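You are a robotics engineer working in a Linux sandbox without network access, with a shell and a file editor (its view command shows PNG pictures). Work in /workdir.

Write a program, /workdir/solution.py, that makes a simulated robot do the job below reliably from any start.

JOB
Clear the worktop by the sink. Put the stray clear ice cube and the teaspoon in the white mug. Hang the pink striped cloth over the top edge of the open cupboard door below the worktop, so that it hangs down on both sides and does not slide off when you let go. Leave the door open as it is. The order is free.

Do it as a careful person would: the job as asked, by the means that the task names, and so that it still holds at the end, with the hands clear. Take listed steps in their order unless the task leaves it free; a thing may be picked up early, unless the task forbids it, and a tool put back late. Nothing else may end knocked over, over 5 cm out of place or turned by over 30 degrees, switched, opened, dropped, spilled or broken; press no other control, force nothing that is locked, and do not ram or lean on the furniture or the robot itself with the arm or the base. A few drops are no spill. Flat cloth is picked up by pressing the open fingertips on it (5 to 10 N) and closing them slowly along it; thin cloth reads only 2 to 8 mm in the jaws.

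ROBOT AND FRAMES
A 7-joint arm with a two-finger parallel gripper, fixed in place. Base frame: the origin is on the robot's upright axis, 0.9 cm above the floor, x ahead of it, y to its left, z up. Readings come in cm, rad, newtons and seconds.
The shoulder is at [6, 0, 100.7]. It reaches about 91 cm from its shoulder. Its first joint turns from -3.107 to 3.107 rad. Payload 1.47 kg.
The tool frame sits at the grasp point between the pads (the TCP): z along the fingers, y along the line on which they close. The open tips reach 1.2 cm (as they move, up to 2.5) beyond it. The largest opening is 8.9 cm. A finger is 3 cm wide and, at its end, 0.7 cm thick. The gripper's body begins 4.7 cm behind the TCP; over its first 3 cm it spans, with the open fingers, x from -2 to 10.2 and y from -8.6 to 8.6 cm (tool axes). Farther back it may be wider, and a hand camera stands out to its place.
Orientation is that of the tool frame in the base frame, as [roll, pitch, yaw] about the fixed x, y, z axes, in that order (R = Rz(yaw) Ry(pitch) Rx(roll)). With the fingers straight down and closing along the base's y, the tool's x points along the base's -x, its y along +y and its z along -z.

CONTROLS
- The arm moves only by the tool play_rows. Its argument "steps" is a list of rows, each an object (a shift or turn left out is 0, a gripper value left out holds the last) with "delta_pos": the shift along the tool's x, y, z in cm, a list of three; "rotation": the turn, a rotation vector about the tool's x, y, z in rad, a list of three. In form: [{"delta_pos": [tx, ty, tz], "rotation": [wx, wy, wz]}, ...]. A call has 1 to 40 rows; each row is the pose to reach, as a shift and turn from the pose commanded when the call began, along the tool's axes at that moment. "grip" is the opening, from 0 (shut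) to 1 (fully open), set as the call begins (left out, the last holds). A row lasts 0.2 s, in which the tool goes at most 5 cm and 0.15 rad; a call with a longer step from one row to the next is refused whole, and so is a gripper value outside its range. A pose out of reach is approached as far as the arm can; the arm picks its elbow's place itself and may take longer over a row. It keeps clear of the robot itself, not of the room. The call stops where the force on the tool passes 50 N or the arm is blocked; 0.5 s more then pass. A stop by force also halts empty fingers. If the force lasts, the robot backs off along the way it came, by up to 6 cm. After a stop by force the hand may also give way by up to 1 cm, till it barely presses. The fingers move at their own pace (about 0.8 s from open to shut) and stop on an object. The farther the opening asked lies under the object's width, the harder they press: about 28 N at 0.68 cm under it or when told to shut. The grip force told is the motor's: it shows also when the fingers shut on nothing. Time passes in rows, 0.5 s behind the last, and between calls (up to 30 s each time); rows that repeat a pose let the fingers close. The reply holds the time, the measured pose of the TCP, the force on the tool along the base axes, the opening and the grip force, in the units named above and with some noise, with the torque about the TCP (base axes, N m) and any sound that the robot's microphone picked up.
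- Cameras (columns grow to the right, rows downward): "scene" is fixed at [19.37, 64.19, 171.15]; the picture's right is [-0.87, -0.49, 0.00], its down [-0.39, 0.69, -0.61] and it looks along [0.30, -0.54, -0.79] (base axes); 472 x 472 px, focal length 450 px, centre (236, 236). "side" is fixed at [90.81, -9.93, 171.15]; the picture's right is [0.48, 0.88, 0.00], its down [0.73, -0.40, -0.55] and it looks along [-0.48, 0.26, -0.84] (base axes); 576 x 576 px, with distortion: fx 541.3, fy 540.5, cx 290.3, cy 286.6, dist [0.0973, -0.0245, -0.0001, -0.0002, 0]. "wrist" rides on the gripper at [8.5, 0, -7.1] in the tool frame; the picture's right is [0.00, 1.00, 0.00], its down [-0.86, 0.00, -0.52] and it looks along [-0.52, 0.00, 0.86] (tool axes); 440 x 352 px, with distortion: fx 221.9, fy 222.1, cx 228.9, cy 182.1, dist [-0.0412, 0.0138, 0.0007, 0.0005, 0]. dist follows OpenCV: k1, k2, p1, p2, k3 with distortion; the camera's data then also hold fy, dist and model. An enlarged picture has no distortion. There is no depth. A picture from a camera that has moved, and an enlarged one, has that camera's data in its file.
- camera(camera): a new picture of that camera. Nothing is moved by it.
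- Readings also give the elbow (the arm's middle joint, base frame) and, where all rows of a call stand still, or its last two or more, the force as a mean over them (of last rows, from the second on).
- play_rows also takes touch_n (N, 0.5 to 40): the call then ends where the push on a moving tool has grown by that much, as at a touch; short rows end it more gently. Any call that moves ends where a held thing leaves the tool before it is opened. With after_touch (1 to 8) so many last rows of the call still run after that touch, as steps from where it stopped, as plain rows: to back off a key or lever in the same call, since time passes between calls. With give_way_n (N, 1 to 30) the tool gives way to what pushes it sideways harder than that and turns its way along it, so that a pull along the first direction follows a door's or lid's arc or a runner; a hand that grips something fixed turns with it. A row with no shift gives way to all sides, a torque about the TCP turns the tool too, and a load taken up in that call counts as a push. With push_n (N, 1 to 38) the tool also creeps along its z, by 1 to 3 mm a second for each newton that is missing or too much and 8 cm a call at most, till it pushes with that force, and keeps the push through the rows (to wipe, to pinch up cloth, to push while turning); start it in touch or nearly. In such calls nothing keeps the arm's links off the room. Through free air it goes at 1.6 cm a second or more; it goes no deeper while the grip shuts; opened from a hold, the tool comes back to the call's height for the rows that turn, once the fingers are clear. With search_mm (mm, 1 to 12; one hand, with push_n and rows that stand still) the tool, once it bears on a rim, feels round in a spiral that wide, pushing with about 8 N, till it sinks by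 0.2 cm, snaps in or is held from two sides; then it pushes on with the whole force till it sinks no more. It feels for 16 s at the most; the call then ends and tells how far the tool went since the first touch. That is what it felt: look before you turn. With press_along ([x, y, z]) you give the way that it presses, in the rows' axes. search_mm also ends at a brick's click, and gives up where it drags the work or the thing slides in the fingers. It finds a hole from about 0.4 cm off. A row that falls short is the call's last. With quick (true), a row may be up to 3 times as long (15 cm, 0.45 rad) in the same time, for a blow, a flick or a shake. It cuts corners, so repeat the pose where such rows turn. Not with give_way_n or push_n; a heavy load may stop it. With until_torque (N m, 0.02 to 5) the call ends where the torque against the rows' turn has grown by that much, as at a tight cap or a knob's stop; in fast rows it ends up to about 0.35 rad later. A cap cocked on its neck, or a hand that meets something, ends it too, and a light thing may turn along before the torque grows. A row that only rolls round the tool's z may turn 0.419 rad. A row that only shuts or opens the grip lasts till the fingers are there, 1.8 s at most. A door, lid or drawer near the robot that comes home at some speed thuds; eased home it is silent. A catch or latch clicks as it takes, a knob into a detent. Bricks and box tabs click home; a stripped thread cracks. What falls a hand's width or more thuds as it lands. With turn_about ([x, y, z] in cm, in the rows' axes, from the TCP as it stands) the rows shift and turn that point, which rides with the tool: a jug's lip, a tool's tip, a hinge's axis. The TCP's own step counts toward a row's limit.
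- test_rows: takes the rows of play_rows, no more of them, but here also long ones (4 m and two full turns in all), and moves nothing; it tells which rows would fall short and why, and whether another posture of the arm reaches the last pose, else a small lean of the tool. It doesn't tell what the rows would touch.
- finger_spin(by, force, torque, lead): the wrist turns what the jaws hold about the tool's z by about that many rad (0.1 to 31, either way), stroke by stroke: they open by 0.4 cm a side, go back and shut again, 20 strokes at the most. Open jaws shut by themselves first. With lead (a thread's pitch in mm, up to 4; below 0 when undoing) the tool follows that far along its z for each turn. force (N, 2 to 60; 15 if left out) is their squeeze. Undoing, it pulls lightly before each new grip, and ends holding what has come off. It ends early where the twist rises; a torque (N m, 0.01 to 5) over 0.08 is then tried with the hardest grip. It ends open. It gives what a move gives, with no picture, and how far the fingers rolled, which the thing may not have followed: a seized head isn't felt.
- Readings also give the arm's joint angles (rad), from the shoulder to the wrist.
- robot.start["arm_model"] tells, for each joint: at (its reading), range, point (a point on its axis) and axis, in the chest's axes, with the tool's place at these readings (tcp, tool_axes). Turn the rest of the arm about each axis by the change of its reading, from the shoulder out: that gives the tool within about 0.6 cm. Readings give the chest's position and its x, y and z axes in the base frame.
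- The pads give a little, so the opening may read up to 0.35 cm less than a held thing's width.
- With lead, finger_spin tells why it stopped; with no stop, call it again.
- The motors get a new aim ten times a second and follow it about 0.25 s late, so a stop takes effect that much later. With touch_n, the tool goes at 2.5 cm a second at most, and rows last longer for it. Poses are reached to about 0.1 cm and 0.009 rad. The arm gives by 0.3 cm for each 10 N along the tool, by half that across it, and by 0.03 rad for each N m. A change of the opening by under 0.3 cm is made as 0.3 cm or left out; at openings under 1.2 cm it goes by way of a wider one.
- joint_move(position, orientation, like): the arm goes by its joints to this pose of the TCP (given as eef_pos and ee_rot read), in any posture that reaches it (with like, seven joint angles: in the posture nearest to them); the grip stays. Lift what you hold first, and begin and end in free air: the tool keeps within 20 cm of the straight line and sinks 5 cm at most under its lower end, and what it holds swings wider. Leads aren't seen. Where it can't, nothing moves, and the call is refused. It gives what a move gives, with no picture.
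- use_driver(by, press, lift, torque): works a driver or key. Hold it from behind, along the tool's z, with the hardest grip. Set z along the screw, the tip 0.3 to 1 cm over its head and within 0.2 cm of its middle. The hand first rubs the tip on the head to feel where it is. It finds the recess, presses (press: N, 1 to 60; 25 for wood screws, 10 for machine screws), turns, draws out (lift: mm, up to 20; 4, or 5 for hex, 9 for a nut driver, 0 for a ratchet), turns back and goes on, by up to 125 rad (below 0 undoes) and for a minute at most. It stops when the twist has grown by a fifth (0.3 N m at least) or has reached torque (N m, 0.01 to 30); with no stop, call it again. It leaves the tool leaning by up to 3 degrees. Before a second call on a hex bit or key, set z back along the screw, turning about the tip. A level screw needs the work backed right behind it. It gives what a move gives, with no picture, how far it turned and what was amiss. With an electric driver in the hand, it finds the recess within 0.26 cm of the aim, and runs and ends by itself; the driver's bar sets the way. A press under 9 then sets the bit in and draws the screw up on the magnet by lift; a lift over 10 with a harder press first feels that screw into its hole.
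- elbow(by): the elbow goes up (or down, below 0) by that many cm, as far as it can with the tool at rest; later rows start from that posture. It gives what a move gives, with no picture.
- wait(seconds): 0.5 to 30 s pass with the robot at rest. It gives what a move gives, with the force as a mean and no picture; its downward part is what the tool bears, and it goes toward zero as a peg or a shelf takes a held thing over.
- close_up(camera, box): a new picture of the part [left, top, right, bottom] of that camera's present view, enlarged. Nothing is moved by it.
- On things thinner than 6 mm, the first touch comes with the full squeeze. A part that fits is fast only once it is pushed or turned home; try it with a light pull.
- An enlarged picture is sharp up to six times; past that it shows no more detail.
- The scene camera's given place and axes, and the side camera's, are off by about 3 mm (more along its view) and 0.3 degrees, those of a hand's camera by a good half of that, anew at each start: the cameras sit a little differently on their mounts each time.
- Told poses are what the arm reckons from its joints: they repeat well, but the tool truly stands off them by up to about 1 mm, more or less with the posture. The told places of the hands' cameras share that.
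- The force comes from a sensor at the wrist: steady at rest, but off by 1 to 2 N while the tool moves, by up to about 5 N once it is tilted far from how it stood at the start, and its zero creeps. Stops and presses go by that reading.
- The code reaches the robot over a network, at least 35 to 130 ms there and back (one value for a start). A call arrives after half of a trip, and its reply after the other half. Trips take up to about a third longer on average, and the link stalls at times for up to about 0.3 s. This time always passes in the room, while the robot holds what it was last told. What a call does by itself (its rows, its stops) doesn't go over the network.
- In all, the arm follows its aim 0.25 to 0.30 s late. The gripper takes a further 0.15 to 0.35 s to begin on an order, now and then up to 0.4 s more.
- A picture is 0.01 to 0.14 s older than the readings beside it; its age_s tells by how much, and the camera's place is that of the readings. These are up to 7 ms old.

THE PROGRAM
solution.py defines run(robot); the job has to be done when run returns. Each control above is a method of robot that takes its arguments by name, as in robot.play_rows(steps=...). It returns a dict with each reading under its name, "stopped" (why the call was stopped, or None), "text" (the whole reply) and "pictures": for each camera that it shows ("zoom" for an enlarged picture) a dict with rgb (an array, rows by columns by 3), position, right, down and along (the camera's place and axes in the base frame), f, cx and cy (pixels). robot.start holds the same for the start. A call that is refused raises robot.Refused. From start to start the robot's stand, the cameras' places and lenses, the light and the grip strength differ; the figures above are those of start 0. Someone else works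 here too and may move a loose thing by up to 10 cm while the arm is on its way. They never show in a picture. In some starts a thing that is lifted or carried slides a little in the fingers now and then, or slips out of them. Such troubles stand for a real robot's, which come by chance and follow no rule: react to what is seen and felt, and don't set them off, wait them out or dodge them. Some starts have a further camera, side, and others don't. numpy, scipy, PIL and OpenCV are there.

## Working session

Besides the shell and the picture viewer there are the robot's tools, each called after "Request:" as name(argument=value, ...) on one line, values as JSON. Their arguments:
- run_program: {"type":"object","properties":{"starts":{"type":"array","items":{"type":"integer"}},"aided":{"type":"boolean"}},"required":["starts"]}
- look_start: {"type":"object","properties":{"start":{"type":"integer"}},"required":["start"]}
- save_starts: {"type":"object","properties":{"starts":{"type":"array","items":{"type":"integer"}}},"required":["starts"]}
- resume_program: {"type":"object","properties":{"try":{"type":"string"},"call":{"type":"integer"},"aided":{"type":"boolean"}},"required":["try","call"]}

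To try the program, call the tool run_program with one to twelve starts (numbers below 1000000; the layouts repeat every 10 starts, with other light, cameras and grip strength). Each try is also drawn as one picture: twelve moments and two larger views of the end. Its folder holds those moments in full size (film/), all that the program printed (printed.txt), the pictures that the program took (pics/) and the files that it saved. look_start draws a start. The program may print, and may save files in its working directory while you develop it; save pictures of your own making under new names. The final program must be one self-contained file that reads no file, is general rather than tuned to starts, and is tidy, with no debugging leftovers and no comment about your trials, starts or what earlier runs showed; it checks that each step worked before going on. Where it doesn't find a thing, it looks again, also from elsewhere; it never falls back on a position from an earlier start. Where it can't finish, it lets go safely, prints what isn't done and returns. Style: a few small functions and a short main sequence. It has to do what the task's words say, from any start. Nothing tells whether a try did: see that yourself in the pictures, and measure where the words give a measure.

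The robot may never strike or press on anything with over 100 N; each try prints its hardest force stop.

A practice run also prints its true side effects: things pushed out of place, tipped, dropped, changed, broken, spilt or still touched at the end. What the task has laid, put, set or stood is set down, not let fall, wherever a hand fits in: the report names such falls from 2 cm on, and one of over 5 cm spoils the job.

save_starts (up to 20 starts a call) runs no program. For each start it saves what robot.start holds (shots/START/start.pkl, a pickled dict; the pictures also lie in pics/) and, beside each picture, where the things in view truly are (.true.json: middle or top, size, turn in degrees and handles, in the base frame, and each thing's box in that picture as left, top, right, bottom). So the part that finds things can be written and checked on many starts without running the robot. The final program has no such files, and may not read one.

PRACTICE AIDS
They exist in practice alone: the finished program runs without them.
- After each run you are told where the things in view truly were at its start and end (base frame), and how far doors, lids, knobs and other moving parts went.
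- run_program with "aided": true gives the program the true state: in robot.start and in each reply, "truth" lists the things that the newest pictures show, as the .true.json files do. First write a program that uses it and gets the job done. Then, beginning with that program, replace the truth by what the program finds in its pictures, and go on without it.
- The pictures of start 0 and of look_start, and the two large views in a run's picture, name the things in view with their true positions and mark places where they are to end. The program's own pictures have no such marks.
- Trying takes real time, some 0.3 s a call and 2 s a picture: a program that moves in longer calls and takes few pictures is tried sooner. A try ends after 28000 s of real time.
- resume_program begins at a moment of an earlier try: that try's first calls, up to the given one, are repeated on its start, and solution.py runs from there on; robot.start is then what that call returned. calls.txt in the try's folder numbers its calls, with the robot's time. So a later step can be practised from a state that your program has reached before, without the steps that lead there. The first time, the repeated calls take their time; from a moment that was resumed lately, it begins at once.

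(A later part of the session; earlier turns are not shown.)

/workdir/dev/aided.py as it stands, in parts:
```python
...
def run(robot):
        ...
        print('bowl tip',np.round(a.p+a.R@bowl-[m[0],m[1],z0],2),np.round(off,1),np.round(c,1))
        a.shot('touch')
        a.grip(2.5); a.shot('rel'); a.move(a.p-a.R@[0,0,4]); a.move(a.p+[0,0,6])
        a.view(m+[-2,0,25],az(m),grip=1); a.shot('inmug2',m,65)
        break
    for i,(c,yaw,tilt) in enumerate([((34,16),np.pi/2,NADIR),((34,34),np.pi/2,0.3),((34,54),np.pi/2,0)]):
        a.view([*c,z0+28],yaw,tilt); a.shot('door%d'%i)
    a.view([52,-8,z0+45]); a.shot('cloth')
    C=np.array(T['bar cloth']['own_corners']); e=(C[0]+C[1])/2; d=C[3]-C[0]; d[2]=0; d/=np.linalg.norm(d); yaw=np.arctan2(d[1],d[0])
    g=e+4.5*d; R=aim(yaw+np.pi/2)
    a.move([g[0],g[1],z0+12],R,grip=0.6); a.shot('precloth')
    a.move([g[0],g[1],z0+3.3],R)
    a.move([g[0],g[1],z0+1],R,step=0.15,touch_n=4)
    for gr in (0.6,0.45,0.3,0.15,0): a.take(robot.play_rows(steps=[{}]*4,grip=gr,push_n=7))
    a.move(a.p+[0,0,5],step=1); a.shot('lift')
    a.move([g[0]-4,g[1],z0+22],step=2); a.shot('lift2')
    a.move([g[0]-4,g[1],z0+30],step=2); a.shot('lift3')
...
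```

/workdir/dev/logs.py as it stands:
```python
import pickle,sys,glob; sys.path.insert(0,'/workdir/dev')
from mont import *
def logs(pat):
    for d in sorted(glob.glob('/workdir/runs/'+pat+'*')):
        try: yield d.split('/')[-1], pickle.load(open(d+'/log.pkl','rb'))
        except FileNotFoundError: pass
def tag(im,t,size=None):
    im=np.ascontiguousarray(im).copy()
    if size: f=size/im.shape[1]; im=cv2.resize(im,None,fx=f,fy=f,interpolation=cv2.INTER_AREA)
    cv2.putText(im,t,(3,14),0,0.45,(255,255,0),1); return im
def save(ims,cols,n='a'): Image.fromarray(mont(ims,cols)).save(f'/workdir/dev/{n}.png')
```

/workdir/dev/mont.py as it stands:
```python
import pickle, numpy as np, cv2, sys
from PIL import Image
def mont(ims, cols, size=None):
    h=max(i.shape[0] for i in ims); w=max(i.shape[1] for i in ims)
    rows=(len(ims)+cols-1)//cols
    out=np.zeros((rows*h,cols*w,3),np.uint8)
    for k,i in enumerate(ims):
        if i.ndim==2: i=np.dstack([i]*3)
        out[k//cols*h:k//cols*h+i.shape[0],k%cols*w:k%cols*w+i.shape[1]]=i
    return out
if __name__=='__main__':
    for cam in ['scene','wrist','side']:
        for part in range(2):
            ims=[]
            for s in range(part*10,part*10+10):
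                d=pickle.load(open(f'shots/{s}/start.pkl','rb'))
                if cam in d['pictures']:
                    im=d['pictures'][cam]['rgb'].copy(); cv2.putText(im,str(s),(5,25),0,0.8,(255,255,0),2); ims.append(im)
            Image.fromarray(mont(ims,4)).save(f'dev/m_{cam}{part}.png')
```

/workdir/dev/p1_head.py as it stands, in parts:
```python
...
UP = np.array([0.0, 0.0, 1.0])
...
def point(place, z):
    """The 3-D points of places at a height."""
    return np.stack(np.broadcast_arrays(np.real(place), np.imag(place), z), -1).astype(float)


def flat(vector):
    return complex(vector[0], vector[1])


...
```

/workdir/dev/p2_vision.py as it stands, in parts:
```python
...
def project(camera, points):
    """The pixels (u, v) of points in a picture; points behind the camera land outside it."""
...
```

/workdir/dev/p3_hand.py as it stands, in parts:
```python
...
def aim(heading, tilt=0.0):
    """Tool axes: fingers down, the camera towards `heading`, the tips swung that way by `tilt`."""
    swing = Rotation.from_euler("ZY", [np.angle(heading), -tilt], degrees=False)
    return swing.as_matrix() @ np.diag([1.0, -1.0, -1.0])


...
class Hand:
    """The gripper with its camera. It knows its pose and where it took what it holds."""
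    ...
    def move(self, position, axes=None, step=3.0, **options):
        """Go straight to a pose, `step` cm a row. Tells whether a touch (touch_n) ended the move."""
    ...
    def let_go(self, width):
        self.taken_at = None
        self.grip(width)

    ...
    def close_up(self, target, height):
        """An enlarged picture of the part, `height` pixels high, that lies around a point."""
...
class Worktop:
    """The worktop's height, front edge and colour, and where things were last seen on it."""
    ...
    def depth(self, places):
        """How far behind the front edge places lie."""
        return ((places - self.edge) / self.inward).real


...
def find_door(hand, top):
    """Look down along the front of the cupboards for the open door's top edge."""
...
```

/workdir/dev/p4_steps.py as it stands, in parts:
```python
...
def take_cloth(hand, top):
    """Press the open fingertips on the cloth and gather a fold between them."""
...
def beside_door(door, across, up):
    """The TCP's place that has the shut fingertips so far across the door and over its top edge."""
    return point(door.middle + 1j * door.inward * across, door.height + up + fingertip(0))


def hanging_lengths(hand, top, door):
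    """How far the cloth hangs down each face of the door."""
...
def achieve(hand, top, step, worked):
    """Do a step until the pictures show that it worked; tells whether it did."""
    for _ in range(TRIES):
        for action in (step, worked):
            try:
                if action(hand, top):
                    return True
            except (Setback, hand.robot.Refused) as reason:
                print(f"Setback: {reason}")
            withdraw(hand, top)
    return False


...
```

View /workdir/runs/007_start20/film.png

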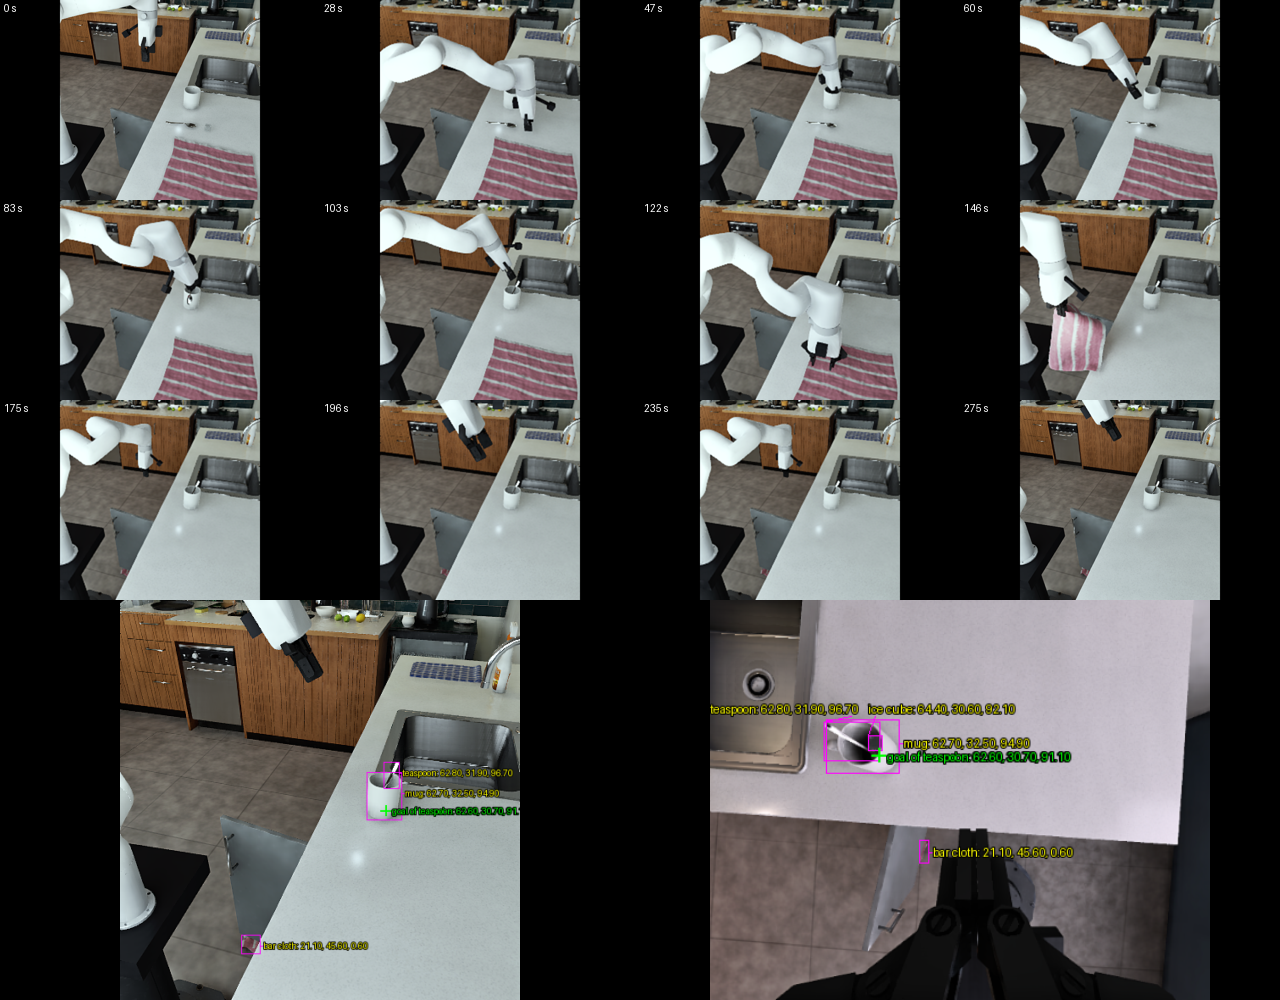

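```bash
cd /workdir; for s in 20 21 27; do echo == $s; grep -n -m1 -A30 "move<take_cloth" runs/007_start$s/trace.txt | sed -e 's/j=\[[^]]*\]//' -e 's/<achieve.*run//' -e 's/<cloth_over_door<achieve//; s/<<listcomp>//' | cut -c1-210; done
```

```text
== 20
64:119.0 move<take_cloth {'grip': 0.5955056179775281} p=[62.89, -10.06, 102.49] r=[3.141, 0.002, 1.466] w=5.28 F=[-0.5, 0.4, 0.1]   []
65-122.2 move<take_cloth {'touch_n': 4} p=[63.12, -9.94, 96.41] r=[3.141, 0.002, 1.464] w=5.28 F=[-0.1, 0.7, 0.6]   []
66-128.7 move<take_cloth {'touch_n': 4} p=[63.13, -9.87, 92.53] r=[-3.141, 0.002, 1.473] w=5.28 F=[-0.5, 0.4, 1.5]  stopped in row 29: the force on the tool changed by as much as was asked; the commanded pose n
67-130.1 take_cloth {'grip': np.float64(0.5955056179775281), 'push_n': 7} p=[63.11, -9.88, 92.5] r=[3.14, 0.002, 1.473] w=5.32 F=[-1.2, 1.0, 7.6]   []
68-132.2 take_cloth {'grip': np.float64(0.446629213483146), 'push_n': 7} p=[63.1, -9.92, 92.71] r=[3.135, 0.002, 1.473] w=3.93 F=[-0.2, -0.3, 6.0]   []
69-134.2 take_cloth {'grip': np.float64(0.29775280898876405), 'push_n': 7} p=[63.12, -9.9, 92.76] r=[3.138, 0.005, 1.471] w=2.6 F=[-0.7, 0.2, 7.2]   []
70-136.4 take_cloth {'grip': np.float64(0.14887640449438203), 'push_n': 7} p=[63.14, -9.91, 92.77] r=[3.134, 0.003, 1.469] w=1.27 F=[-0.6, 0.3, 7.2]   []
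71-138.4 take_cloth {'grip': np.float64(0.0), 'push_n': 7} p=[63.09, -9.91, 92.75] r=[3.138, -0.002, 1.466] w=0.75 F=[-1.1, 0.5, 7.2]   []
72-140.2 move<take_cloth {} p=[63.09, -9.86, 97.4] r=[-3.141, -0.001, 1.468] w=0.75 F=[-0.2, 0.6, 0.1]   []
73-142.4 move<take_cloth {} p=[59.02, -9.47, 112.09] r=[-3.139, -0.001, 1.468] w=0.75 F=[-0.4, 0.5, 0.0]   []
74-145.9 move {} p=[35.54, -7.69, 112.02] r=[-3.14, -0.001, -0.236] w=0.29 F=[-0.6, 0.7, 0.0]   []
75-150.3 move {} p=[27.18, 26.01, 99.97] r=[3.14, 0.0, -0.234] w=0.29 F=[-0.1, 0.4, 0.5]   []
76-152.3 move {} p=[27.99, 28.93, 88.09] r=[3.14, -0.003, -0.234] w=0.29 F=[-0.6, 0.1, 0.0]   []
77-154.3 move {} p=[30.08, 37.71, 88.12] r=[3.14, -0.003, -0.234] w=0.29 F=[-0.3, 0.6, 0.5]   []
78-155.9 move {} p=[31.68, 44.02, 86.25] r=[-3.14, 0.004, -0.236] w=0.29 F=[-0.6, 0.7, 0.5]   []
79-157.6 move {} p=[32.66, 48.66, 81.6] r=[-3.14, 0.004, -0.236] w=0.29 F=[-0.4, 0.3, 0.3]   []
80-159.2 move {} p=[33.18, 50.36, 75.17] r=[3.138, -0.002, -0.236] w=0.29 F=[-0.3, 0.2, 0.8]   []
81-160.6 move {} p=[32.89, 49.59, 70.62] r=[3.138, -0.002, -0.236] w=0.29 F=[-0.5, 0.7, 0.6]   []
82-162.0 grip<let_go {'grip': 0.4044943820224719} p=[32.9, 49.59, 70.63] r=[3.138, -0.002, -0.236] w=3.56 F=[-0.4, 0.8, 0.7]   []
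83-165.1 move {} p=[32.77, 49.43, 92.64] r=[3.142, -0.004, -0.236] w=3.56 F=[-0.8, 0.5, 0.7]   []
84-166.9 move<rise<<lambda><withdraw<achieve {} p=[32.89, 49.42, 109.11] r=[3.142, -0.004, -0.236] w=3.56 F=[-0.4, 0.7, -0.4]   []
85-169.7 unwind<<lambda><withdraw<achieve {} p=[48.45, 12.08, 131.61] r=[3.138, -0.545, 0.004] w=3.56 F=[-0.8, 0.2, 0.1]   []
86-174.9 move<hanging_lengths<cloth_hangs<achieve {'grip': 0} p=[33.36, 51.34, 95.32] r=[-3.136, 0.001, -0.237] w=0.0 F=[-0.7, 0.7, 0.3]   []
87-pic 22 picture<hanging_lengths<cloth_hangs<achieve [('ice', [64.4, 30.6, 92.1], -3.0, 0), ('mug', [62.7, 32.5, 94.9], 86.0, 0), ('tea', [62.8, 31.9, 96.7], -127.0, 60), ('bar', [21.1, 45.6, 0.6], None, None)
88-178.3 move<hanging_lengths<cloth_hangs<achieve {'grip': 0} p=[26.75, 24.21, 95.02] r=[3.138, 0.005, -0.237] w=0.0 F=[-0.3, 1.0, 0.4]   []
89-pic 23 picture<hanging_lengths<cloth_hangs<achieve [('ice', [64.4, 30.6, 92.1], -3.0, 0), ('mug', [62.7, 32.5, 94.9], 86.0, 0), ('tea', [62.8, 31.9, 96.7], -127.0, 60), ('bar', [21.1, 45.6, 0.6], None, None)
90-180.0 move<rise<<lambda><withdraw<achieve {} p=[26.76, 24.14, 109.26] r=[3.14, 0.005, -0.237] w=0.0 F=[-0.7, 0.4, 0.3]   []
91-181.4 unwind<<lambda><withdraw<achieve {} p=[48.54, 11.89, 131.63] r=[-3.135, -0.541, -0.007] w=0.0 F=[-0.5, 0.4, 0.1]   []
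92-184.6 move<find_door {'grip': 1} p=[36.13, 13.49, 107.64] r=[3.135, -0.541, 1.503] w=8.88 F=[-0.4, 0.3, 0.0]   []
93-pic 24 picture<find_door [('ice', [64.4, 30.6, 92.1], -3.0, 0), ('mug', [62.7, 32.5, 94.9], 86.0, 0), ('tea', [62.8, 31.9, 96.7], -127.0, 60), ('bar', [21.1, 45.6, 0.6], None, None)]
94-185.5 move<rise<find_door {} p=[36.16, 13.49, 109.24] r=[3.135, -0.541, 1.499] w=8.88 F=[-0.6, 0.4, 0.0]   []
== 21
64:115.6 move<take_cloth {'grip': 0.5955056179775281} p=[60.15, -6.78, 103.75] r=[3.14, -0.002, 1.534] w=5.28 F=[0.1, -0.1, 0.0]   []
65-118.8 move<take_cloth {'touch_n': 4} p=[60.07, -6.76, 97.73] r=[3.14, 0.003, 1.536] w=5.28 F=[0.2, -0.5, -0.3]   []
66-125.3 move<take_cloth {'touch_n': 4} p=[60.07, -6.84, 93.88] r=[-3.142, 0.003, 1.536] w=5.31 F=[0.0, -0.2, 1.2]  stopped in row 29: the force on the tool changed by as much as was asked; the commanded pose n
67-126.7 take_cloth {'grip': np.float64(0.5955056179775281), 'push_n': 7} p=[60.07, -6.84, 93.84] r=[3.14, 0.002, 1.536] w=5.38 F=[-0.7, 0.0, 7.5]   []
68-128.7 take_cloth {'grip': np.float64(0.446629213483146), 'push_n': 7} p=[60.1, -6.89, 94.03] r=[3.14, 0.0, 1.536] w=3.97 F=[-0.8, 0.3, 7.6]   []
69-130.7 take_cloth {'grip': np.float64(0.29775280898876405), 'push_n': 7} p=[60.06, -6.89, 94.12] r=[3.138, 0.0, 1.538] w=2.5 F=[-0.8, 0.2, 6.0]   []
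70-132.5 take_cloth {'grip': np.float64(0.14887640449438203), 'push_n': 7} p=[60.15, -6.9, 94.13] r=[3.138, 0.0, 1.538] w=1.28 F=[-0.6, 0.0, 6.6]   []
71-134.9 take_cloth {'grip': np.float64(0.0), 'push_n': 7} p=[60.15, -6.9, 94.11] r=[3.138, 0.0, 1.539] w=0.7 F=[-0.9, 0.0, 6.8]   []
72-136.7 move<take_cloth {} p=[60.04, -6.86, 98.58] r=[-3.141, 0.0, 1.539] w=0.7 F=[-0.1, -0.1, -0.2]   []
73-138.8 move<take_cloth {} p=[56.02, -6.62, 113.45] r=[-3.141, 0.0, 1.539] w=0.7 F=[-0.1, -0.1, -0.1]   []
74-142.2 move {} p=[32.64, -5.84, 113.44] r=[3.136, 0.002, -0.066] w=0.26 F=[-0.2, 0.0, -0.8]   []
75-146.2 move {} p=[23.77, 23.0, 101.13] r=[-3.136, 0.002, -0.058] w=0.26 F=[0.1, 0.1, -0.2]   []
76-148.2 move {} p=[23.95, 25.94, 88.87] r=[-3.141, -0.004, -0.065] w=0.26 F=[0.2, 0.2, -0.4]   []
77-150.2 move {} p=[24.49, 34.95, 88.94] r=[3.138, -0.002, -0.057] w=0.26 F=[0.0, -0.2, -0.4]   []
78-151.8 move {} p=[24.86, 41.49, 87.18] r=[-3.139, -0.002, -0.066] w=0.26 F=[0.2, 0.2, -0.3]   []
79-153.4 move {} p=[25.24, 46.17, 82.45] r=[3.14, 0.002, -0.061] w=0.26 F=[0.2, -0.1, -0.5]   []
80-155.1 move {} p=[25.22, 47.94, 75.92] r=[3.141, 0.0, -0.06] w=0.26 F=[-0.2, -0.2, -0.2]   []
81-156.4 move {} p=[25.2, 47.12, 71.5] r=[3.141, 0.002, -0.061] w=0.26 F=[-0.1, 0.0, 0.1]   []
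82-157.8 grip<let_go {'grip': 0.4044943820224719} p=[25.21, 47.11, 71.5] r=[3.141, 0.0, -0.061] w=3.55 F=[0.1, -0.1, -0.1]   []
83-160.8 move {} p=[25.27, 47.1, 93.44] r=[3.141, 0.0, -0.061] w=3.55 F=[0.1, -0.1, -0.5]   []
84-162.6 move<rise<<lambda><withdraw<achieve {} p=[25.33, 47.08, 110.57] r=[3.141, 0.0, -0.061] w=3.55 F=[0.3, -0.2, 0.0]   []
85-165.3 unwind<<lambda><withdraw<achieve {} p=[48.42, 12.13, 131.54] r=[-3.14, -0.541, 0.004] w=3.55 F=[-0.2, 0.2, -0.1]   []
86-170.5 move<hanging_lengths<cloth_hangs<achieve {'grip': 0} p=[25.69, 48.81, 95.96] r=[3.14, -0.004, -0.064] w=0.0 F=[0.1, -0.1, -0.1]   []
87-pic 22 picture<hanging_lengths<cloth_hangs<achieve [('ice', [58.5, 33.6, 93.5], 31.0, 0), ('mug', [57.5, 35.0, 96.3], 90.0, 0), ('tea', [57.8, 34.3, 98.1], -131.0, 59), ('bar', [24.8, 40.9, 2.3], None, None)
88-173.3 move<hanging_lengths<cloth_hangs<achieve {'grip': 0} p=[23.5, 21.05, 95.89] r=[3.142, -0.002, -0.064] w=0.0 F=[0.2, 0.1, -0.3]   []
89-pic 23 picture<hanging_lengths<cloth_hangs<achieve [('ice', [58.5, 33.6, 93.5], 31.0, 0), ('mug', [57.5, 35.0, 96.3], 90.0, 0), ('tea', [57.8, 34.3, 98.1], -131.0, 59), ('bar', [24.8, 40.9, 2.3], None, None)
90-175.8 move<rise<<lambda><withdraw<achieve {} p=[23.55, 21.09, 110.51] r=[-3.14, 0.004, -0.065] w=0.0 F=[0.3, 0.0, 0.0]   []
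91-177.5 unwind<<lambda><withdraw<achieve {} p=[48.46, 11.93, 131.63] r=[3.141, -0.543, 0.0] w=0.0 F=[0.2, 0.0, -0.1]   []
92-180.9 move<find_door {'grip': 1} p=[32.11, 13.02, 109.05] r=[3.138, -0.545, 1.548] w=8.9 F=[0.0, -0.2, 0.1]   []
93-pic 24 picture<find_door [('ice', [58.5, 33.6, 93.5], 31.0, 0), ('mug', [57.5, 35.0, 96.3], 90.0, 0), ('tea', [57.8, 34.3, 98.1], -131.0, 59), ('bar', [24.8, 40.9, 2.3], None, None)]
94-181.8 move<rise<find_door {} p=[32.11, 12.99, 110.51] r=[3.138, -0.543, 1.546] w=8.9 F=[0.0, 0.3, -0.1]   []
== 27
64:126.2 move<take_cloth {'grip': 0.5955056179775281} p=[59.27, -8.62, 102.34] r=[3.142, -0.002, 1.576] w=5.27 F=[-0.2, -0.1, 0.4]   []
65-129.3 move<take_cloth {'touch_n': 4} p=[59.28, -8.41, 96.37] r=[3.14, 0.003, 1.567] w=5.27 F=[0.3, -0.2, 0.0]   []
66-135.4 move<take_cloth {'touch_n': 4} p=[59.29, -8.5, 92.54] r=[3.142, 0.003, 1.567] w=5.27 F=[0.1, -0.1, 0.6]  stopped in row 28: the force on the tool changed by as much as was asked; the commanded pose now
67-136.9 take_cloth {'grip': np.float64(0.5955056179775281), 'push_n': 7} p=[59.32, -8.52, 92.51] r=[3.14, 0.002, 1.567] w=5.33 F=[-1.0, 0.9, 7.8]   []
68-138.9 take_cloth {'grip': np.float64(0.446629213483146), 'push_n': 7} p=[59.34, -8.53, 92.71] r=[3.138, 0.002, 1.576] w=4.0 F=[-0.9, -0.6, 6.3]   []
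69-141.0 take_cloth {'grip': np.float64(0.29775280898876405), 'push_n': 7} p=[59.37, -8.49, 92.78] r=[3.136, 0.002, 1.572] w=2.57 F=[0.1, 0.0, 6.8]   []
70-143.9 take_cloth {'grip': np.float64(0.14887640449438203), 'push_n': 7} p=[59.35, -8.51, 92.8] r=[3.14, -0.002, 1.576] w=1.27 F=[0.3, -0.2, 5.7]   []
71-145.7 take_cloth {'grip': np.float64(0.0), 'push_n': 7} p=[59.33, -8.5, 92.77] r=[3.14, 0.0, 1.569] w=0.71 F=[-0.3, 0.0, 7.6]   []
72-147.6 move<take_cloth {} p=[59.23, -8.45, 97.36] r=[-3.138, 0.0, 1.567] w=0.71 F=[0.0, 0.2, -0.2]   []
73-149.8 move<take_cloth {} p=[55.2, -8.51, 112.08] r=[-3.138, 0.0, 1.567] w=0.71 F=[-0.3, 0.2, -0.4]   []
74-153.3 move {} p=[31.9, -8.61, 112.13] r=[3.14, 0.005, -0.031] w=0.25 F=[-0.1, 0.4, -0.1]   []
75-157.3 move {} p=[21.9, 21.11, 99.96] r=[3.138, -0.007, -0.031] w=0.25 F=[0.2, 0.1, -0.3]   []
76-159.4 move {} p=[22.01, 24.13, 88.11] r=[3.142, 0.002, -0.04] w=0.25 F=[0.0, -0.1, -0.1]   []
77-161.2 move {} p=[22.23, 33.08, 88.07] r=[-3.138, -0.005, -0.031] w=0.25 F=[0.0, -0.3, -0.2]   []
78-162.9 move {} p=[22.52, 39.61, 86.37] r=[-3.135, 0.004, -0.04] w=0.25 F=[-0.2, 0.0, -0.1]   []
79-164.6 move {} p=[22.64, 44.29, 81.5] r=[3.135, 0.004, -0.031] w=0.25 F=[-0.2, 0.0, 0.1]   []
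80-166.2 move {} p=[22.75, 46.08, 75.03] r=[3.14, -0.002, -0.031] w=0.25 F=[0.0, -0.1, 0.0]   []
81-167.7 move {} p=[22.67, 45.27, 70.6] r=[-3.141, -0.003, -0.039] w=0.25 F=[0.0, -0.2, 0.0]   []
82-168.9 grip<let_go {'grip': 0.4044943820224719} p=[22.66, 45.27, 70.69] r=[-3.141, -0.003, -0.039] w=3.56 F=[-0.1, -0.2, 0.1]   []
83-172.0 move {} p=[22.6, 45.25, 92.69] r=[3.142, -0.003, -0.041] w=3.56 F=[0.1, 0.0, 0.4]   []
84-174.0 move<rise<<lambda><withdraw<achieve {} p=[22.68, 45.26, 109.13] r=[3.141, -0.003, -0.038] w=3.56 F=[-0.1, 0.1, 0.0]   []
85-176.9 unwind<<lambda><withdraw<achieve {} p=[48.45, 12.02, 131.55] r=[3.141, -0.543, 0.0] w=3.56 F=[-0.2, 0.1, 0.1]   []
86-182.2 move<hanging_lengths<cloth_hangs<achieve {'grip': 0} p=[22.81, 47.02, 95.14] r=[-3.14, 0.0, -0.031] w=0.0 F=[0.0, 0.0, 0.0]   []
87-pic 22 picture<hanging_lengths<cloth_hangs<achieve [('ice', [57.1, 32.8, 92.1], 44.0, 0), ('mug', [55.7, 33.5, 94.9], 91.0, 0), ('tea', [56.1, 33.2, 96.9], -109.0, 61), ('bar', [21.8, 34.3, 66.4], None, None
88-184.9 move<hanging_lengths<cloth_hangs<achieve {'grip': 0} p=[21.58, 19.12, 95.03] r=[-3.138, 0.0, -0.031] w=0.0 F=[0.1, 0.0, -0.2]   []
89-pic 23 picture<hanging_lengths<cloth_hangs<achieve [('ice', [57.1, 32.8, 92.1], 44.0, 0), ('mug', [55.7, 33.5, 94.9], 91.0, 0), ('tea', [56.1, 33.2, 96.9], -109.0, 61), ('bar', [21.8, 34.3, 66.4], None, None
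90-187.5 move<rise<<lambda><withdraw {} p=[21.58, 19.26, 109.17] r=[-3.14, 0.0, -0.04] w=0.0 F=[0.0, 0.1, 0.0]   []
91-189.2 unwind<<lambda><withdraw {} p=[48.52, 11.98, 131.61] r=[3.141, -0.539, -0.002] w=0.0 F=[0.5, 0.4, -0.1]   []
```

```bash
cd /workdir; ls runs/007_start27 runs/007_start27/film; grep -n "push_n\|play_rows" runs/007_start20/calls.txt | sed -n '38,60p' | cut -c1-150; cat > dev/t.py <<'EOF'
import sys,time; sys.path.insert(0,'dev')
from logs import *
L=dict(logs('007'))['007_start27']
ims=[tag(e['pic']['rgb'],e['who'][:25],600) for e in L if 'hanging' in e['who']]
for f in sorted(glob.glob('runs/007_start27/film/*'))[-6:-2]: ims.append(tag(np.array(Image.open(f).convert('RGB')),f[-12:],600))
save(ims,3)
EOF
python3 dev/t.py
```

```text
runs/007_start27:
calls.txt
film
film.png
log.pkl
pics
printed.txt
solution.py
trace.txt

runs/007_start27/film:
00_0s.png
01_18s.png
02_33s.png
03_49s.png
04_63s.png
05_80s.png
06_107s.png
07_123s.png
08_137s.png
09_157s.png
10_177s.png
11_189s.png
64:64 119.0 s play_rows
65:65 122.2 s play_rows
66:66 128.7 s play_rows
67:67 130.1 s play_rows
68:68 132.2 s play_rows
69:69 134.2 s play_rows
70:70 136.4 s play_rows
71:71 138.4 s play_rows
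72:72 140.2 s play_rows
73:73 142.4 s play_rows
74:74 145.9 s play_rows
75:75 150.3 s play_rows
76:76 152.3 s play_rows
77:77 154.3 s play_rows
78:78 155.9 s play_rows
79:79 157.6 s play_rows
80:80 159.2 s play_rows
81:81 160.6 s play_rows
82:82 162.0 s play_rows
83:83 165.1 s play_rows
84:84 166.9 s play_rows
86:86 174.9 s play_rows
88:88 178.3 s play_rows
```

View /workdir/dev/a.png

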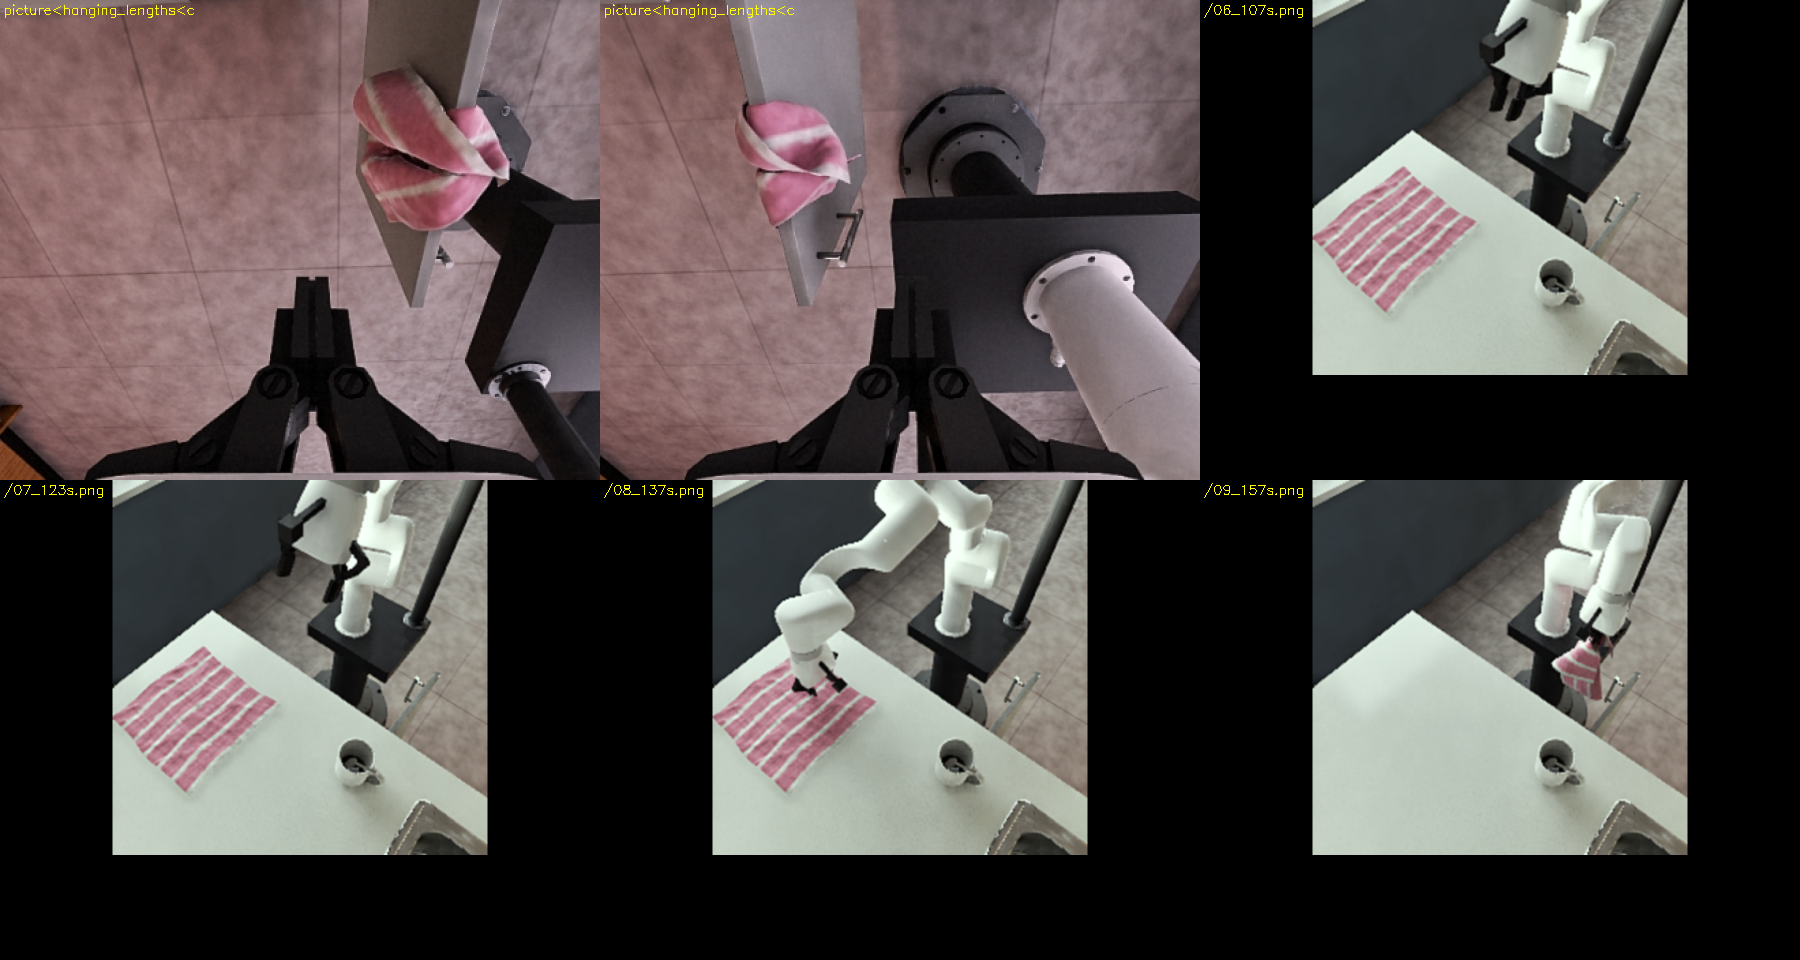

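```bash
cd /workdir; cat > dev/x_cloth.py <<'EOF'
# ---- cloth experiment ----
def snap(hand, label):
    r = hand.robot; r.label = label
    for name, cam in r.start["pictures"].items():
        if name == "wrist": continue
        u, v = project(cam, hand.position - 14 * UP); n = cam["rgb"].shape[0]; h = int(n * 0.16)
        u, v = np.clip(u, h, n - h), np.clip(v, h, n - h)
        r.close_up(camera=name, box=[int(u - h), int(v - h), int(u + h), int(v + h)])
    r.label = None
def report(hand, door, label):
    t = hand.robot.truth["bar cloth"]
    loc = lambda p: "(%.0f %.0f %.0f)" % (((flat(p) - door.middle) / door.inward).real, ((flat(p) - door.middle) / door.inward).imag, p[2] - door.height)
    print(label, "tip", loc(hand.position - 2.4 * UP), "mid", loc(t["centre"]), *[loc(c) for c in t["own_corners"]], "w", hand.width)
def run(robot):
    hand = Hand(robot); top = Worktop(hand); door = find_door(hand, top)
    def see(label): snap(hand, label); report(hand, door, label)
    take_cloth(hand, top); see("lifted")
    axes, place = aim(door.inward), flat(hand.position); L = 10
    hand.move(point(place - top.inward * (top.depth(place) + 10), top.level + 22), axes, step=2); see("off")
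    hand.move(beside_door(door, -12, L + 12), axes, step=2)
    hand.move(beside_door(door, -9, L), axes, step=2); see("before")
    for angle in [0, 30, 60, 90, 120]:
        hand.move(beside_door(door, L * np.sin(np.radians(angle)), L * np.cos(np.radians(angle))), axes, step=1.5)
        if angle in (0, 120): see("a%d" % angle)
    hand.let_go(3.6)
    hand.move(hand.position + 22 * UP, step=2)
    hand.robot.wait(seconds=3)
    hanging_lengths(hand, top, door); report(hand, door, "end")
EOF
cat > dev/mkx.sh <<'EOF'
#!/bin/bash
cd /workdir/dev; cat p1_head.py p2_vision.py p3_hand.py p4_steps.py $1 rec.py | grep -v 'print.*# DEV$' > ../solution.py; python3 -m py_compile ../solution.py; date
EOF
chmod +x dev/mkx.sh; dev/mkx.sh x_cloth.py; nproc; python3 - <<'EOF'
import pickle
for s in range(20):
    d=pickle.load(open(f'/workdir/shots/{s}/start.pkl','rb')); print(s,{k:[round(float(x)) for x in v['position']] for k,v in d['pictures'].items() if k!='wrist'})
EOF
```

```text
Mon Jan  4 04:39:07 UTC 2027
2
0 {'scene': [19, 64, 171], 'side': [91, -10, 171]}
1 {'scene': [70, -57, 200], 'side': [73, 55, 173]}
2 {'scene': [5, 78, 149], 'side': [89, 68, 149]}
3 {'scene': [76, 54, 173], 'side': [78, -25, 171]}
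4 {'scene': [80, 90, 186], 'side': [-22, 81, 186]}
5 {'scene': [82, -23, 171], 'side': [84, 71, 153]}
6 {'scene': [57, 80, 204], 'side': [91, 19, 176]}
7 {'scene': [64, 58, 172], 'side': [81, -17, 172]}
8 {'scene': [25, 84, 158], 'side': [75, -17, 175]}
9 {'scene': [45, -57, 158], 'side': [92, 77, 192]}
10 {'scene': [76, 87, 194], 'side': [86, -39, 158]}
11 {'scene': [69, -35, 170], 'side': [67, 60, 173]}
12 {'scene': [78, -53, 154], 'side': [100, 92, 174]}
13 {'scene': [85, -38, 155], 'side': [-53, 59, 175]}
14 {'scene': [65, 62, 168], 'side': [74, -39, 168]}
15 {'scene': [81, 62, 163], 'side': [6, 77, 156]}
16 {'scene': [1, 77, 147], 'side': [80, 63, 163]}
17 {'scene': [12, 86, 147], 'side': [81, 51, 167]}
18 {'scene': [88, -37, 152], 'side': [87, 38, 170]}
19 {'scene': [97, 21, 168], 'side': [74, -46, 161]}
```

Request:
run_program(starts=[0,1,4,7], aided=true)

```text
start 0: the program ran to its end; ended at 85 s after 48 calls; force stops 0; side effects: none; picture: runs/008_start0/film.png
truly, at the start (base frame, cm): ice cube middle [71.4, 14.1, 91.4], turned -4.0 degrees; mug middle [62.7, 32.6, 94.9], turned 86.0 degrees; teaspoon middle [59.4, 15.0, 90.8], turned -4.0 degrees; bar cloth middle [72.5, -10.1, 90.2], its own corners [[58.2, 6.9, 90.4], [55.7, -23.3, 90.3], [85.9, -26.4, 90.3], [88.4, 3.8, 90.2]], 100% lying open
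truly, at the end (base frame, cm): ice cube middle [71.4, 14.1, 91.4], turned -4.0 degrees; mug middle [62.7, 32.6, 94.9], turned 86.0 degrees; teaspoon middle [59.4, 15.0, 90.8], turned -4.0 degrees; bar cloth middle [30.6, 37.5, 67.2], its own corners [[45.6, 35.0, 58.7], [29.1, 38.7, 72.8], [21.5, 36.9, 59.8], [36.4, 34.2, 59.1]], 16% lying open
truly, parts that move: top sink unit drawer slides from 0 (shut) to 475 (open) mm: 0 at the start, 0 to 0 on the way, 0 at the end; second sink unit drawer slides from 0 (shut) to 475 (open) mm: 0 at the start, 0 to 0 on the way, 0 at the end; right sink unit sink cupboard door turns from 0 (shut) to 94 (open) degrees: 80.5 at the start, 80.5 to 80.5 on the way, 80.5 at the end
lifted tip (39 -38 38) mid (39 -38 27) (39 -36 26) (37 -38 28) (42 -50 18) (40 -25 18) w 0.24
off tip (16 -41 38) mid (16 -41 27) (18 -39 25) (15 -40 27) (9 -39 12) (20 -46 12) w 0.24
before tip (-0 -9 10) mid (0 -9 -1) (2 -7 -2) (-1 -8 -0) (-6 -8 -15) (5 -12 -16) w 0.24
a0 tip (-0 -0 10) mid (0 -1 -0) (1 -1 -2) (-1 -1 -0) (-9 -2 -14) (8 -2 -15) w 0.24
a120 tip (-0 9 -5) mid (0 2 -4) (10 4 -14) (-1 1 0) (-8 -2 -13) (7 -1 -13) w 0.24
end tip (-0 -14 20) mid (1 1 -5) (16 2 -14) (-1 1 0) (-8 -2 -13) (7 -1 -13) w 0.0

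start 1: the program ran to its end; ended at 80 s after 48 calls; force stops 0; side effects: none; picture: runs/008_start1/film.png
truly, at the start (base frame, cm): ice cube middle [67.4, 17.3, 92.8], turned -1.0 degrees; mug middle [57.6, 35.2, 96.3], turned 89.0 degrees; teaspoon middle [55.4, 17.4, 92.3], turned -1.0 degrees; bar cloth middle [70.1, -6.8, 91.6], its own corners [[54.7, 9.2, 91.8], [54.2, -21.1, 91.7], [84.5, -22.2, 91.7], [85.1, 8.1, 91.6]], 100% lying open
truly, at the end (base frame, cm): ice cube middle [67.4, 17.3, 92.8], turned -1.0 degrees; mug middle [57.6, 35.2, 96.3], turned 89.0 degrees; teaspoon middle [55.4, 17.4, 92.3], turned -1.0 degrees; bar cloth middle [25.4, 35.7, 68.1], its own corners [[39.4, 35.7, 57.7], [23.8, 37.4, 72.3], [12.7, 33.7, 61.8], [37.7, 33.0, 61.8]], 18% lying open
truly, parts that move: right sink unit sink cupboard door turns from 0 (shut) to 94 (open) degrees: 86.6 at the start, 86.6 to 86.6 on the way, 86.6 at the end
lifted tip (35 -40 38) mid (36 -39 27) (30 -42 27) (34 -38 29) (41 -54 18) (43 -24 18) w 0.23
off tip (12 -41 38) mid (13 -41 27) (12 -38 26) (13 -42 28) (5 -42 12) (26 -44 18) w 0.23
before tip (-0 -9 10) mid (0 -9 -1) (3 -3 -1) (-0 -8 0) (-8 -9 -16) (5 -14 -15) w 0.23
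a0 tip (0 0 10) mid (0 -3 -1) (4 -1 -2) (0 -2 1) (-9 -4 -15) (4 -11 -14) w 0.23
a120 tip (-0 9 -5) mid (1 2 -4) (10 5 -15) (-0 2 -1) (-11 -3 -12) (14 -1 -12) w 0.23
end tip (0 -14 20) mid (1 0 -6) (15 1 -16) (-0 2 -1) (-11 -3 -12) (14 -1 -12) w 0.0

start 4: the program ran to its end; ended at 80 s after 48 calls; force stops 0; side effects: none; picture: runs/008_start4/film.png
truly, at the start (base frame, cm): ice cube middle [67.1, 9.7, 92.7], turned -5.0 degrees; mug middle [58.6, 28.3, 96.1], turned 85.0 degrees; teaspoon middle [55.2, 10.7, 92.1], turned -5.0 degrees; bar cloth middle [68.0, -14.6, 91.4], its own corners [[53.8, 2.5, 91.6], [51.1, -27.6, 91.5], [81.3, -30.9, 91.5], [84.0, -0.8, 91.4]], 100% lying open
truly, at the end (base frame, cm): ice cube middle [67.1, 9.7, 92.7], turned -5.0 degrees; mug middle [58.6, 28.3, 96.1], turned 85.0 degrees; teaspoon middle [55.2, 10.7, 92.1], turned -5.0 degrees; bar cloth middle [25.0, 30.1, 67.8], its own corners [[21.6, 31.1, 57.6], [22.5, 30.9, 64.1], [13.0, 26.8, 62.5], [29.2, 28.3, 62.6]], 16% lying open
truly, parts that move: top sink unit drawer slides from 0 (shut) to 475 (open) mm: 0 at the start, 0 to 0 on the way, 0 at the end; second sink unit drawer slides from 0 (shut) to 475 (open) mm: 0 at the start, 0 to 0 on the way, 0 at the end; right sink unit sink cupboard door turns from 0 (shut) to 94 (open) degrees: 90 at the start, 90 to 90 on the way, 90 at the end
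lifted tip (32 -40 38) mid (33 -40 28) (27 -40 27) (26 -41 28) (38 -54 18) (36 -25 18) w 0.72
off tip (9 -40 38) mid (10 -40 28) (10 -37 26) (8 -34 28) (1 -38 13) (22 -39 18) w 0.24
before tip (-0 -9 10) mid (0 -9 -0) (0 -5 -2) (-1 -3 0) (-8 -7 -15) (6 -6 -14) w 0.24
a0 tip (0 0 10) mid (0 -2 -0) (-3 -1 -0) (-3 -1 1) (-10 -5 -14) (7 -2 -14) w 0.24
a120 tip (0 9 -5) mid (-0 2 -4) (-1 5 -15) (-1 1 -9) (-12 -4 -11) (4 -1 -11) w 0.24
end tip (0 -14 20) mid (-0 0 -6) (-4 1 -16) (-3 1 -9) (-12 -4 -11) (4 -1 -11) w 0.0

start 7: the program ran to its end; ended at 76 s after 48 calls; force stops 0; side effects: none; picture: runs/008_start7/film.png
truly, at the start (base frame, cm): ice cube middle [65.9, 15.9, 91.4], turned 0.0 degrees; mug middle [55.9, 33.7, 94.9], turned 90.0 degrees; teaspoon middle [53.9, 15.9, 90.9], turned 0.0 degrees; bar cloth middle [68.9, -8.2, 90.2], its own corners [[53.3, 7.6, 90.4], [53.2, -22.6, 90.3], [83.6, -23.3, 90.3], [83.7, 6.9, 90.2]], 100% lying open
truly, at the end (base frame, cm): ice cube middle [65.9, 15.9, 91.4], turned 0.0 degrees; mug middle [55.9, 33.7, 94.9], turned 90.0 degrees; teaspoon middle [53.9, 15.9, 90.9], turned 0.0 degrees; bar cloth middle [22.4, 33.3, 66.4], its own corners [[37.9, 33.6, 58.8], [8.3, 34.7, 58.7], [15.2, 32.3, 59.3], [27.6, 28.9, 60.0]], 18% lying open
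truly, parts that move: right sink unit sink cupboard door turns from 0 (shut) to 94 (open) degrees: 87.5 at the start, 87.5 to 87.5 on the way, 87.5 at the end
lifted tip (33 -41 37) mid (34 -40 27) (29 -40 25) (29 -41 27) (38 -53 18) (38 -26 18) w 0.69
off tip (10 -41 37) mid (10 -42 27) (9 -37 26) (6 -38 27) (5 -43 12) (16 -45 12) w 0.21
before tip (0 -9 10) mid (1 -9 -1) (-1 -5 -1) (-4 -7 -1) (-6 -8 -16) (8 -10 -15) w 0.21
a0 tip (0 -0 10) mid (-0 -2 -0) (-1 -1 -1) (-4 -1 -0) (-8 -3 -15) (6 -6 -14) w 0.21
a120 tip (-0 9 -5) mid (-0 2 -5) (10 4 -13) (-9 5 -13) (-7 -1 -13) (3 -5 -13) w 0.21
end tip (-0 -14 20) mid (-1 0 -6) (15 1 -14) (-15 2 -14) (-8 -1 -13) (5 -4 -13) w 0.0
```

```bash
cd /workdir; cat > dev/cv.py <<'EOF'
import sys; sys.path.insert(0,'/workdir/dev')
from logs import *
rows=[]
for n,L in logs(sys.argv[1]):
    E=[e for e in L if '<' not in e['who'] and e['who']!='picture']; H=[e for e in L if 'hanging' in e['who']]
    labs=list(dict.fromkeys(e['who'] for e in E))
    for k in range(2):
        r=[tag([e for e in E if e['who']==l][k]['pic']['rgb'],n[-3:]+l,230) for l in labs if len([e for e in E if e['who']==l])>k]
        if r: rows.append(r+[tag(H[k]['pic']['rgb'][10:240,105:335],'end',230)] if H else r)
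w=max(map(len,rows)); save([i for r in rows for i in r+[r[0]*0]*(w-len(r))],w)
EOF
python3 dev/cv.py 008
```

```text
(no output)
```

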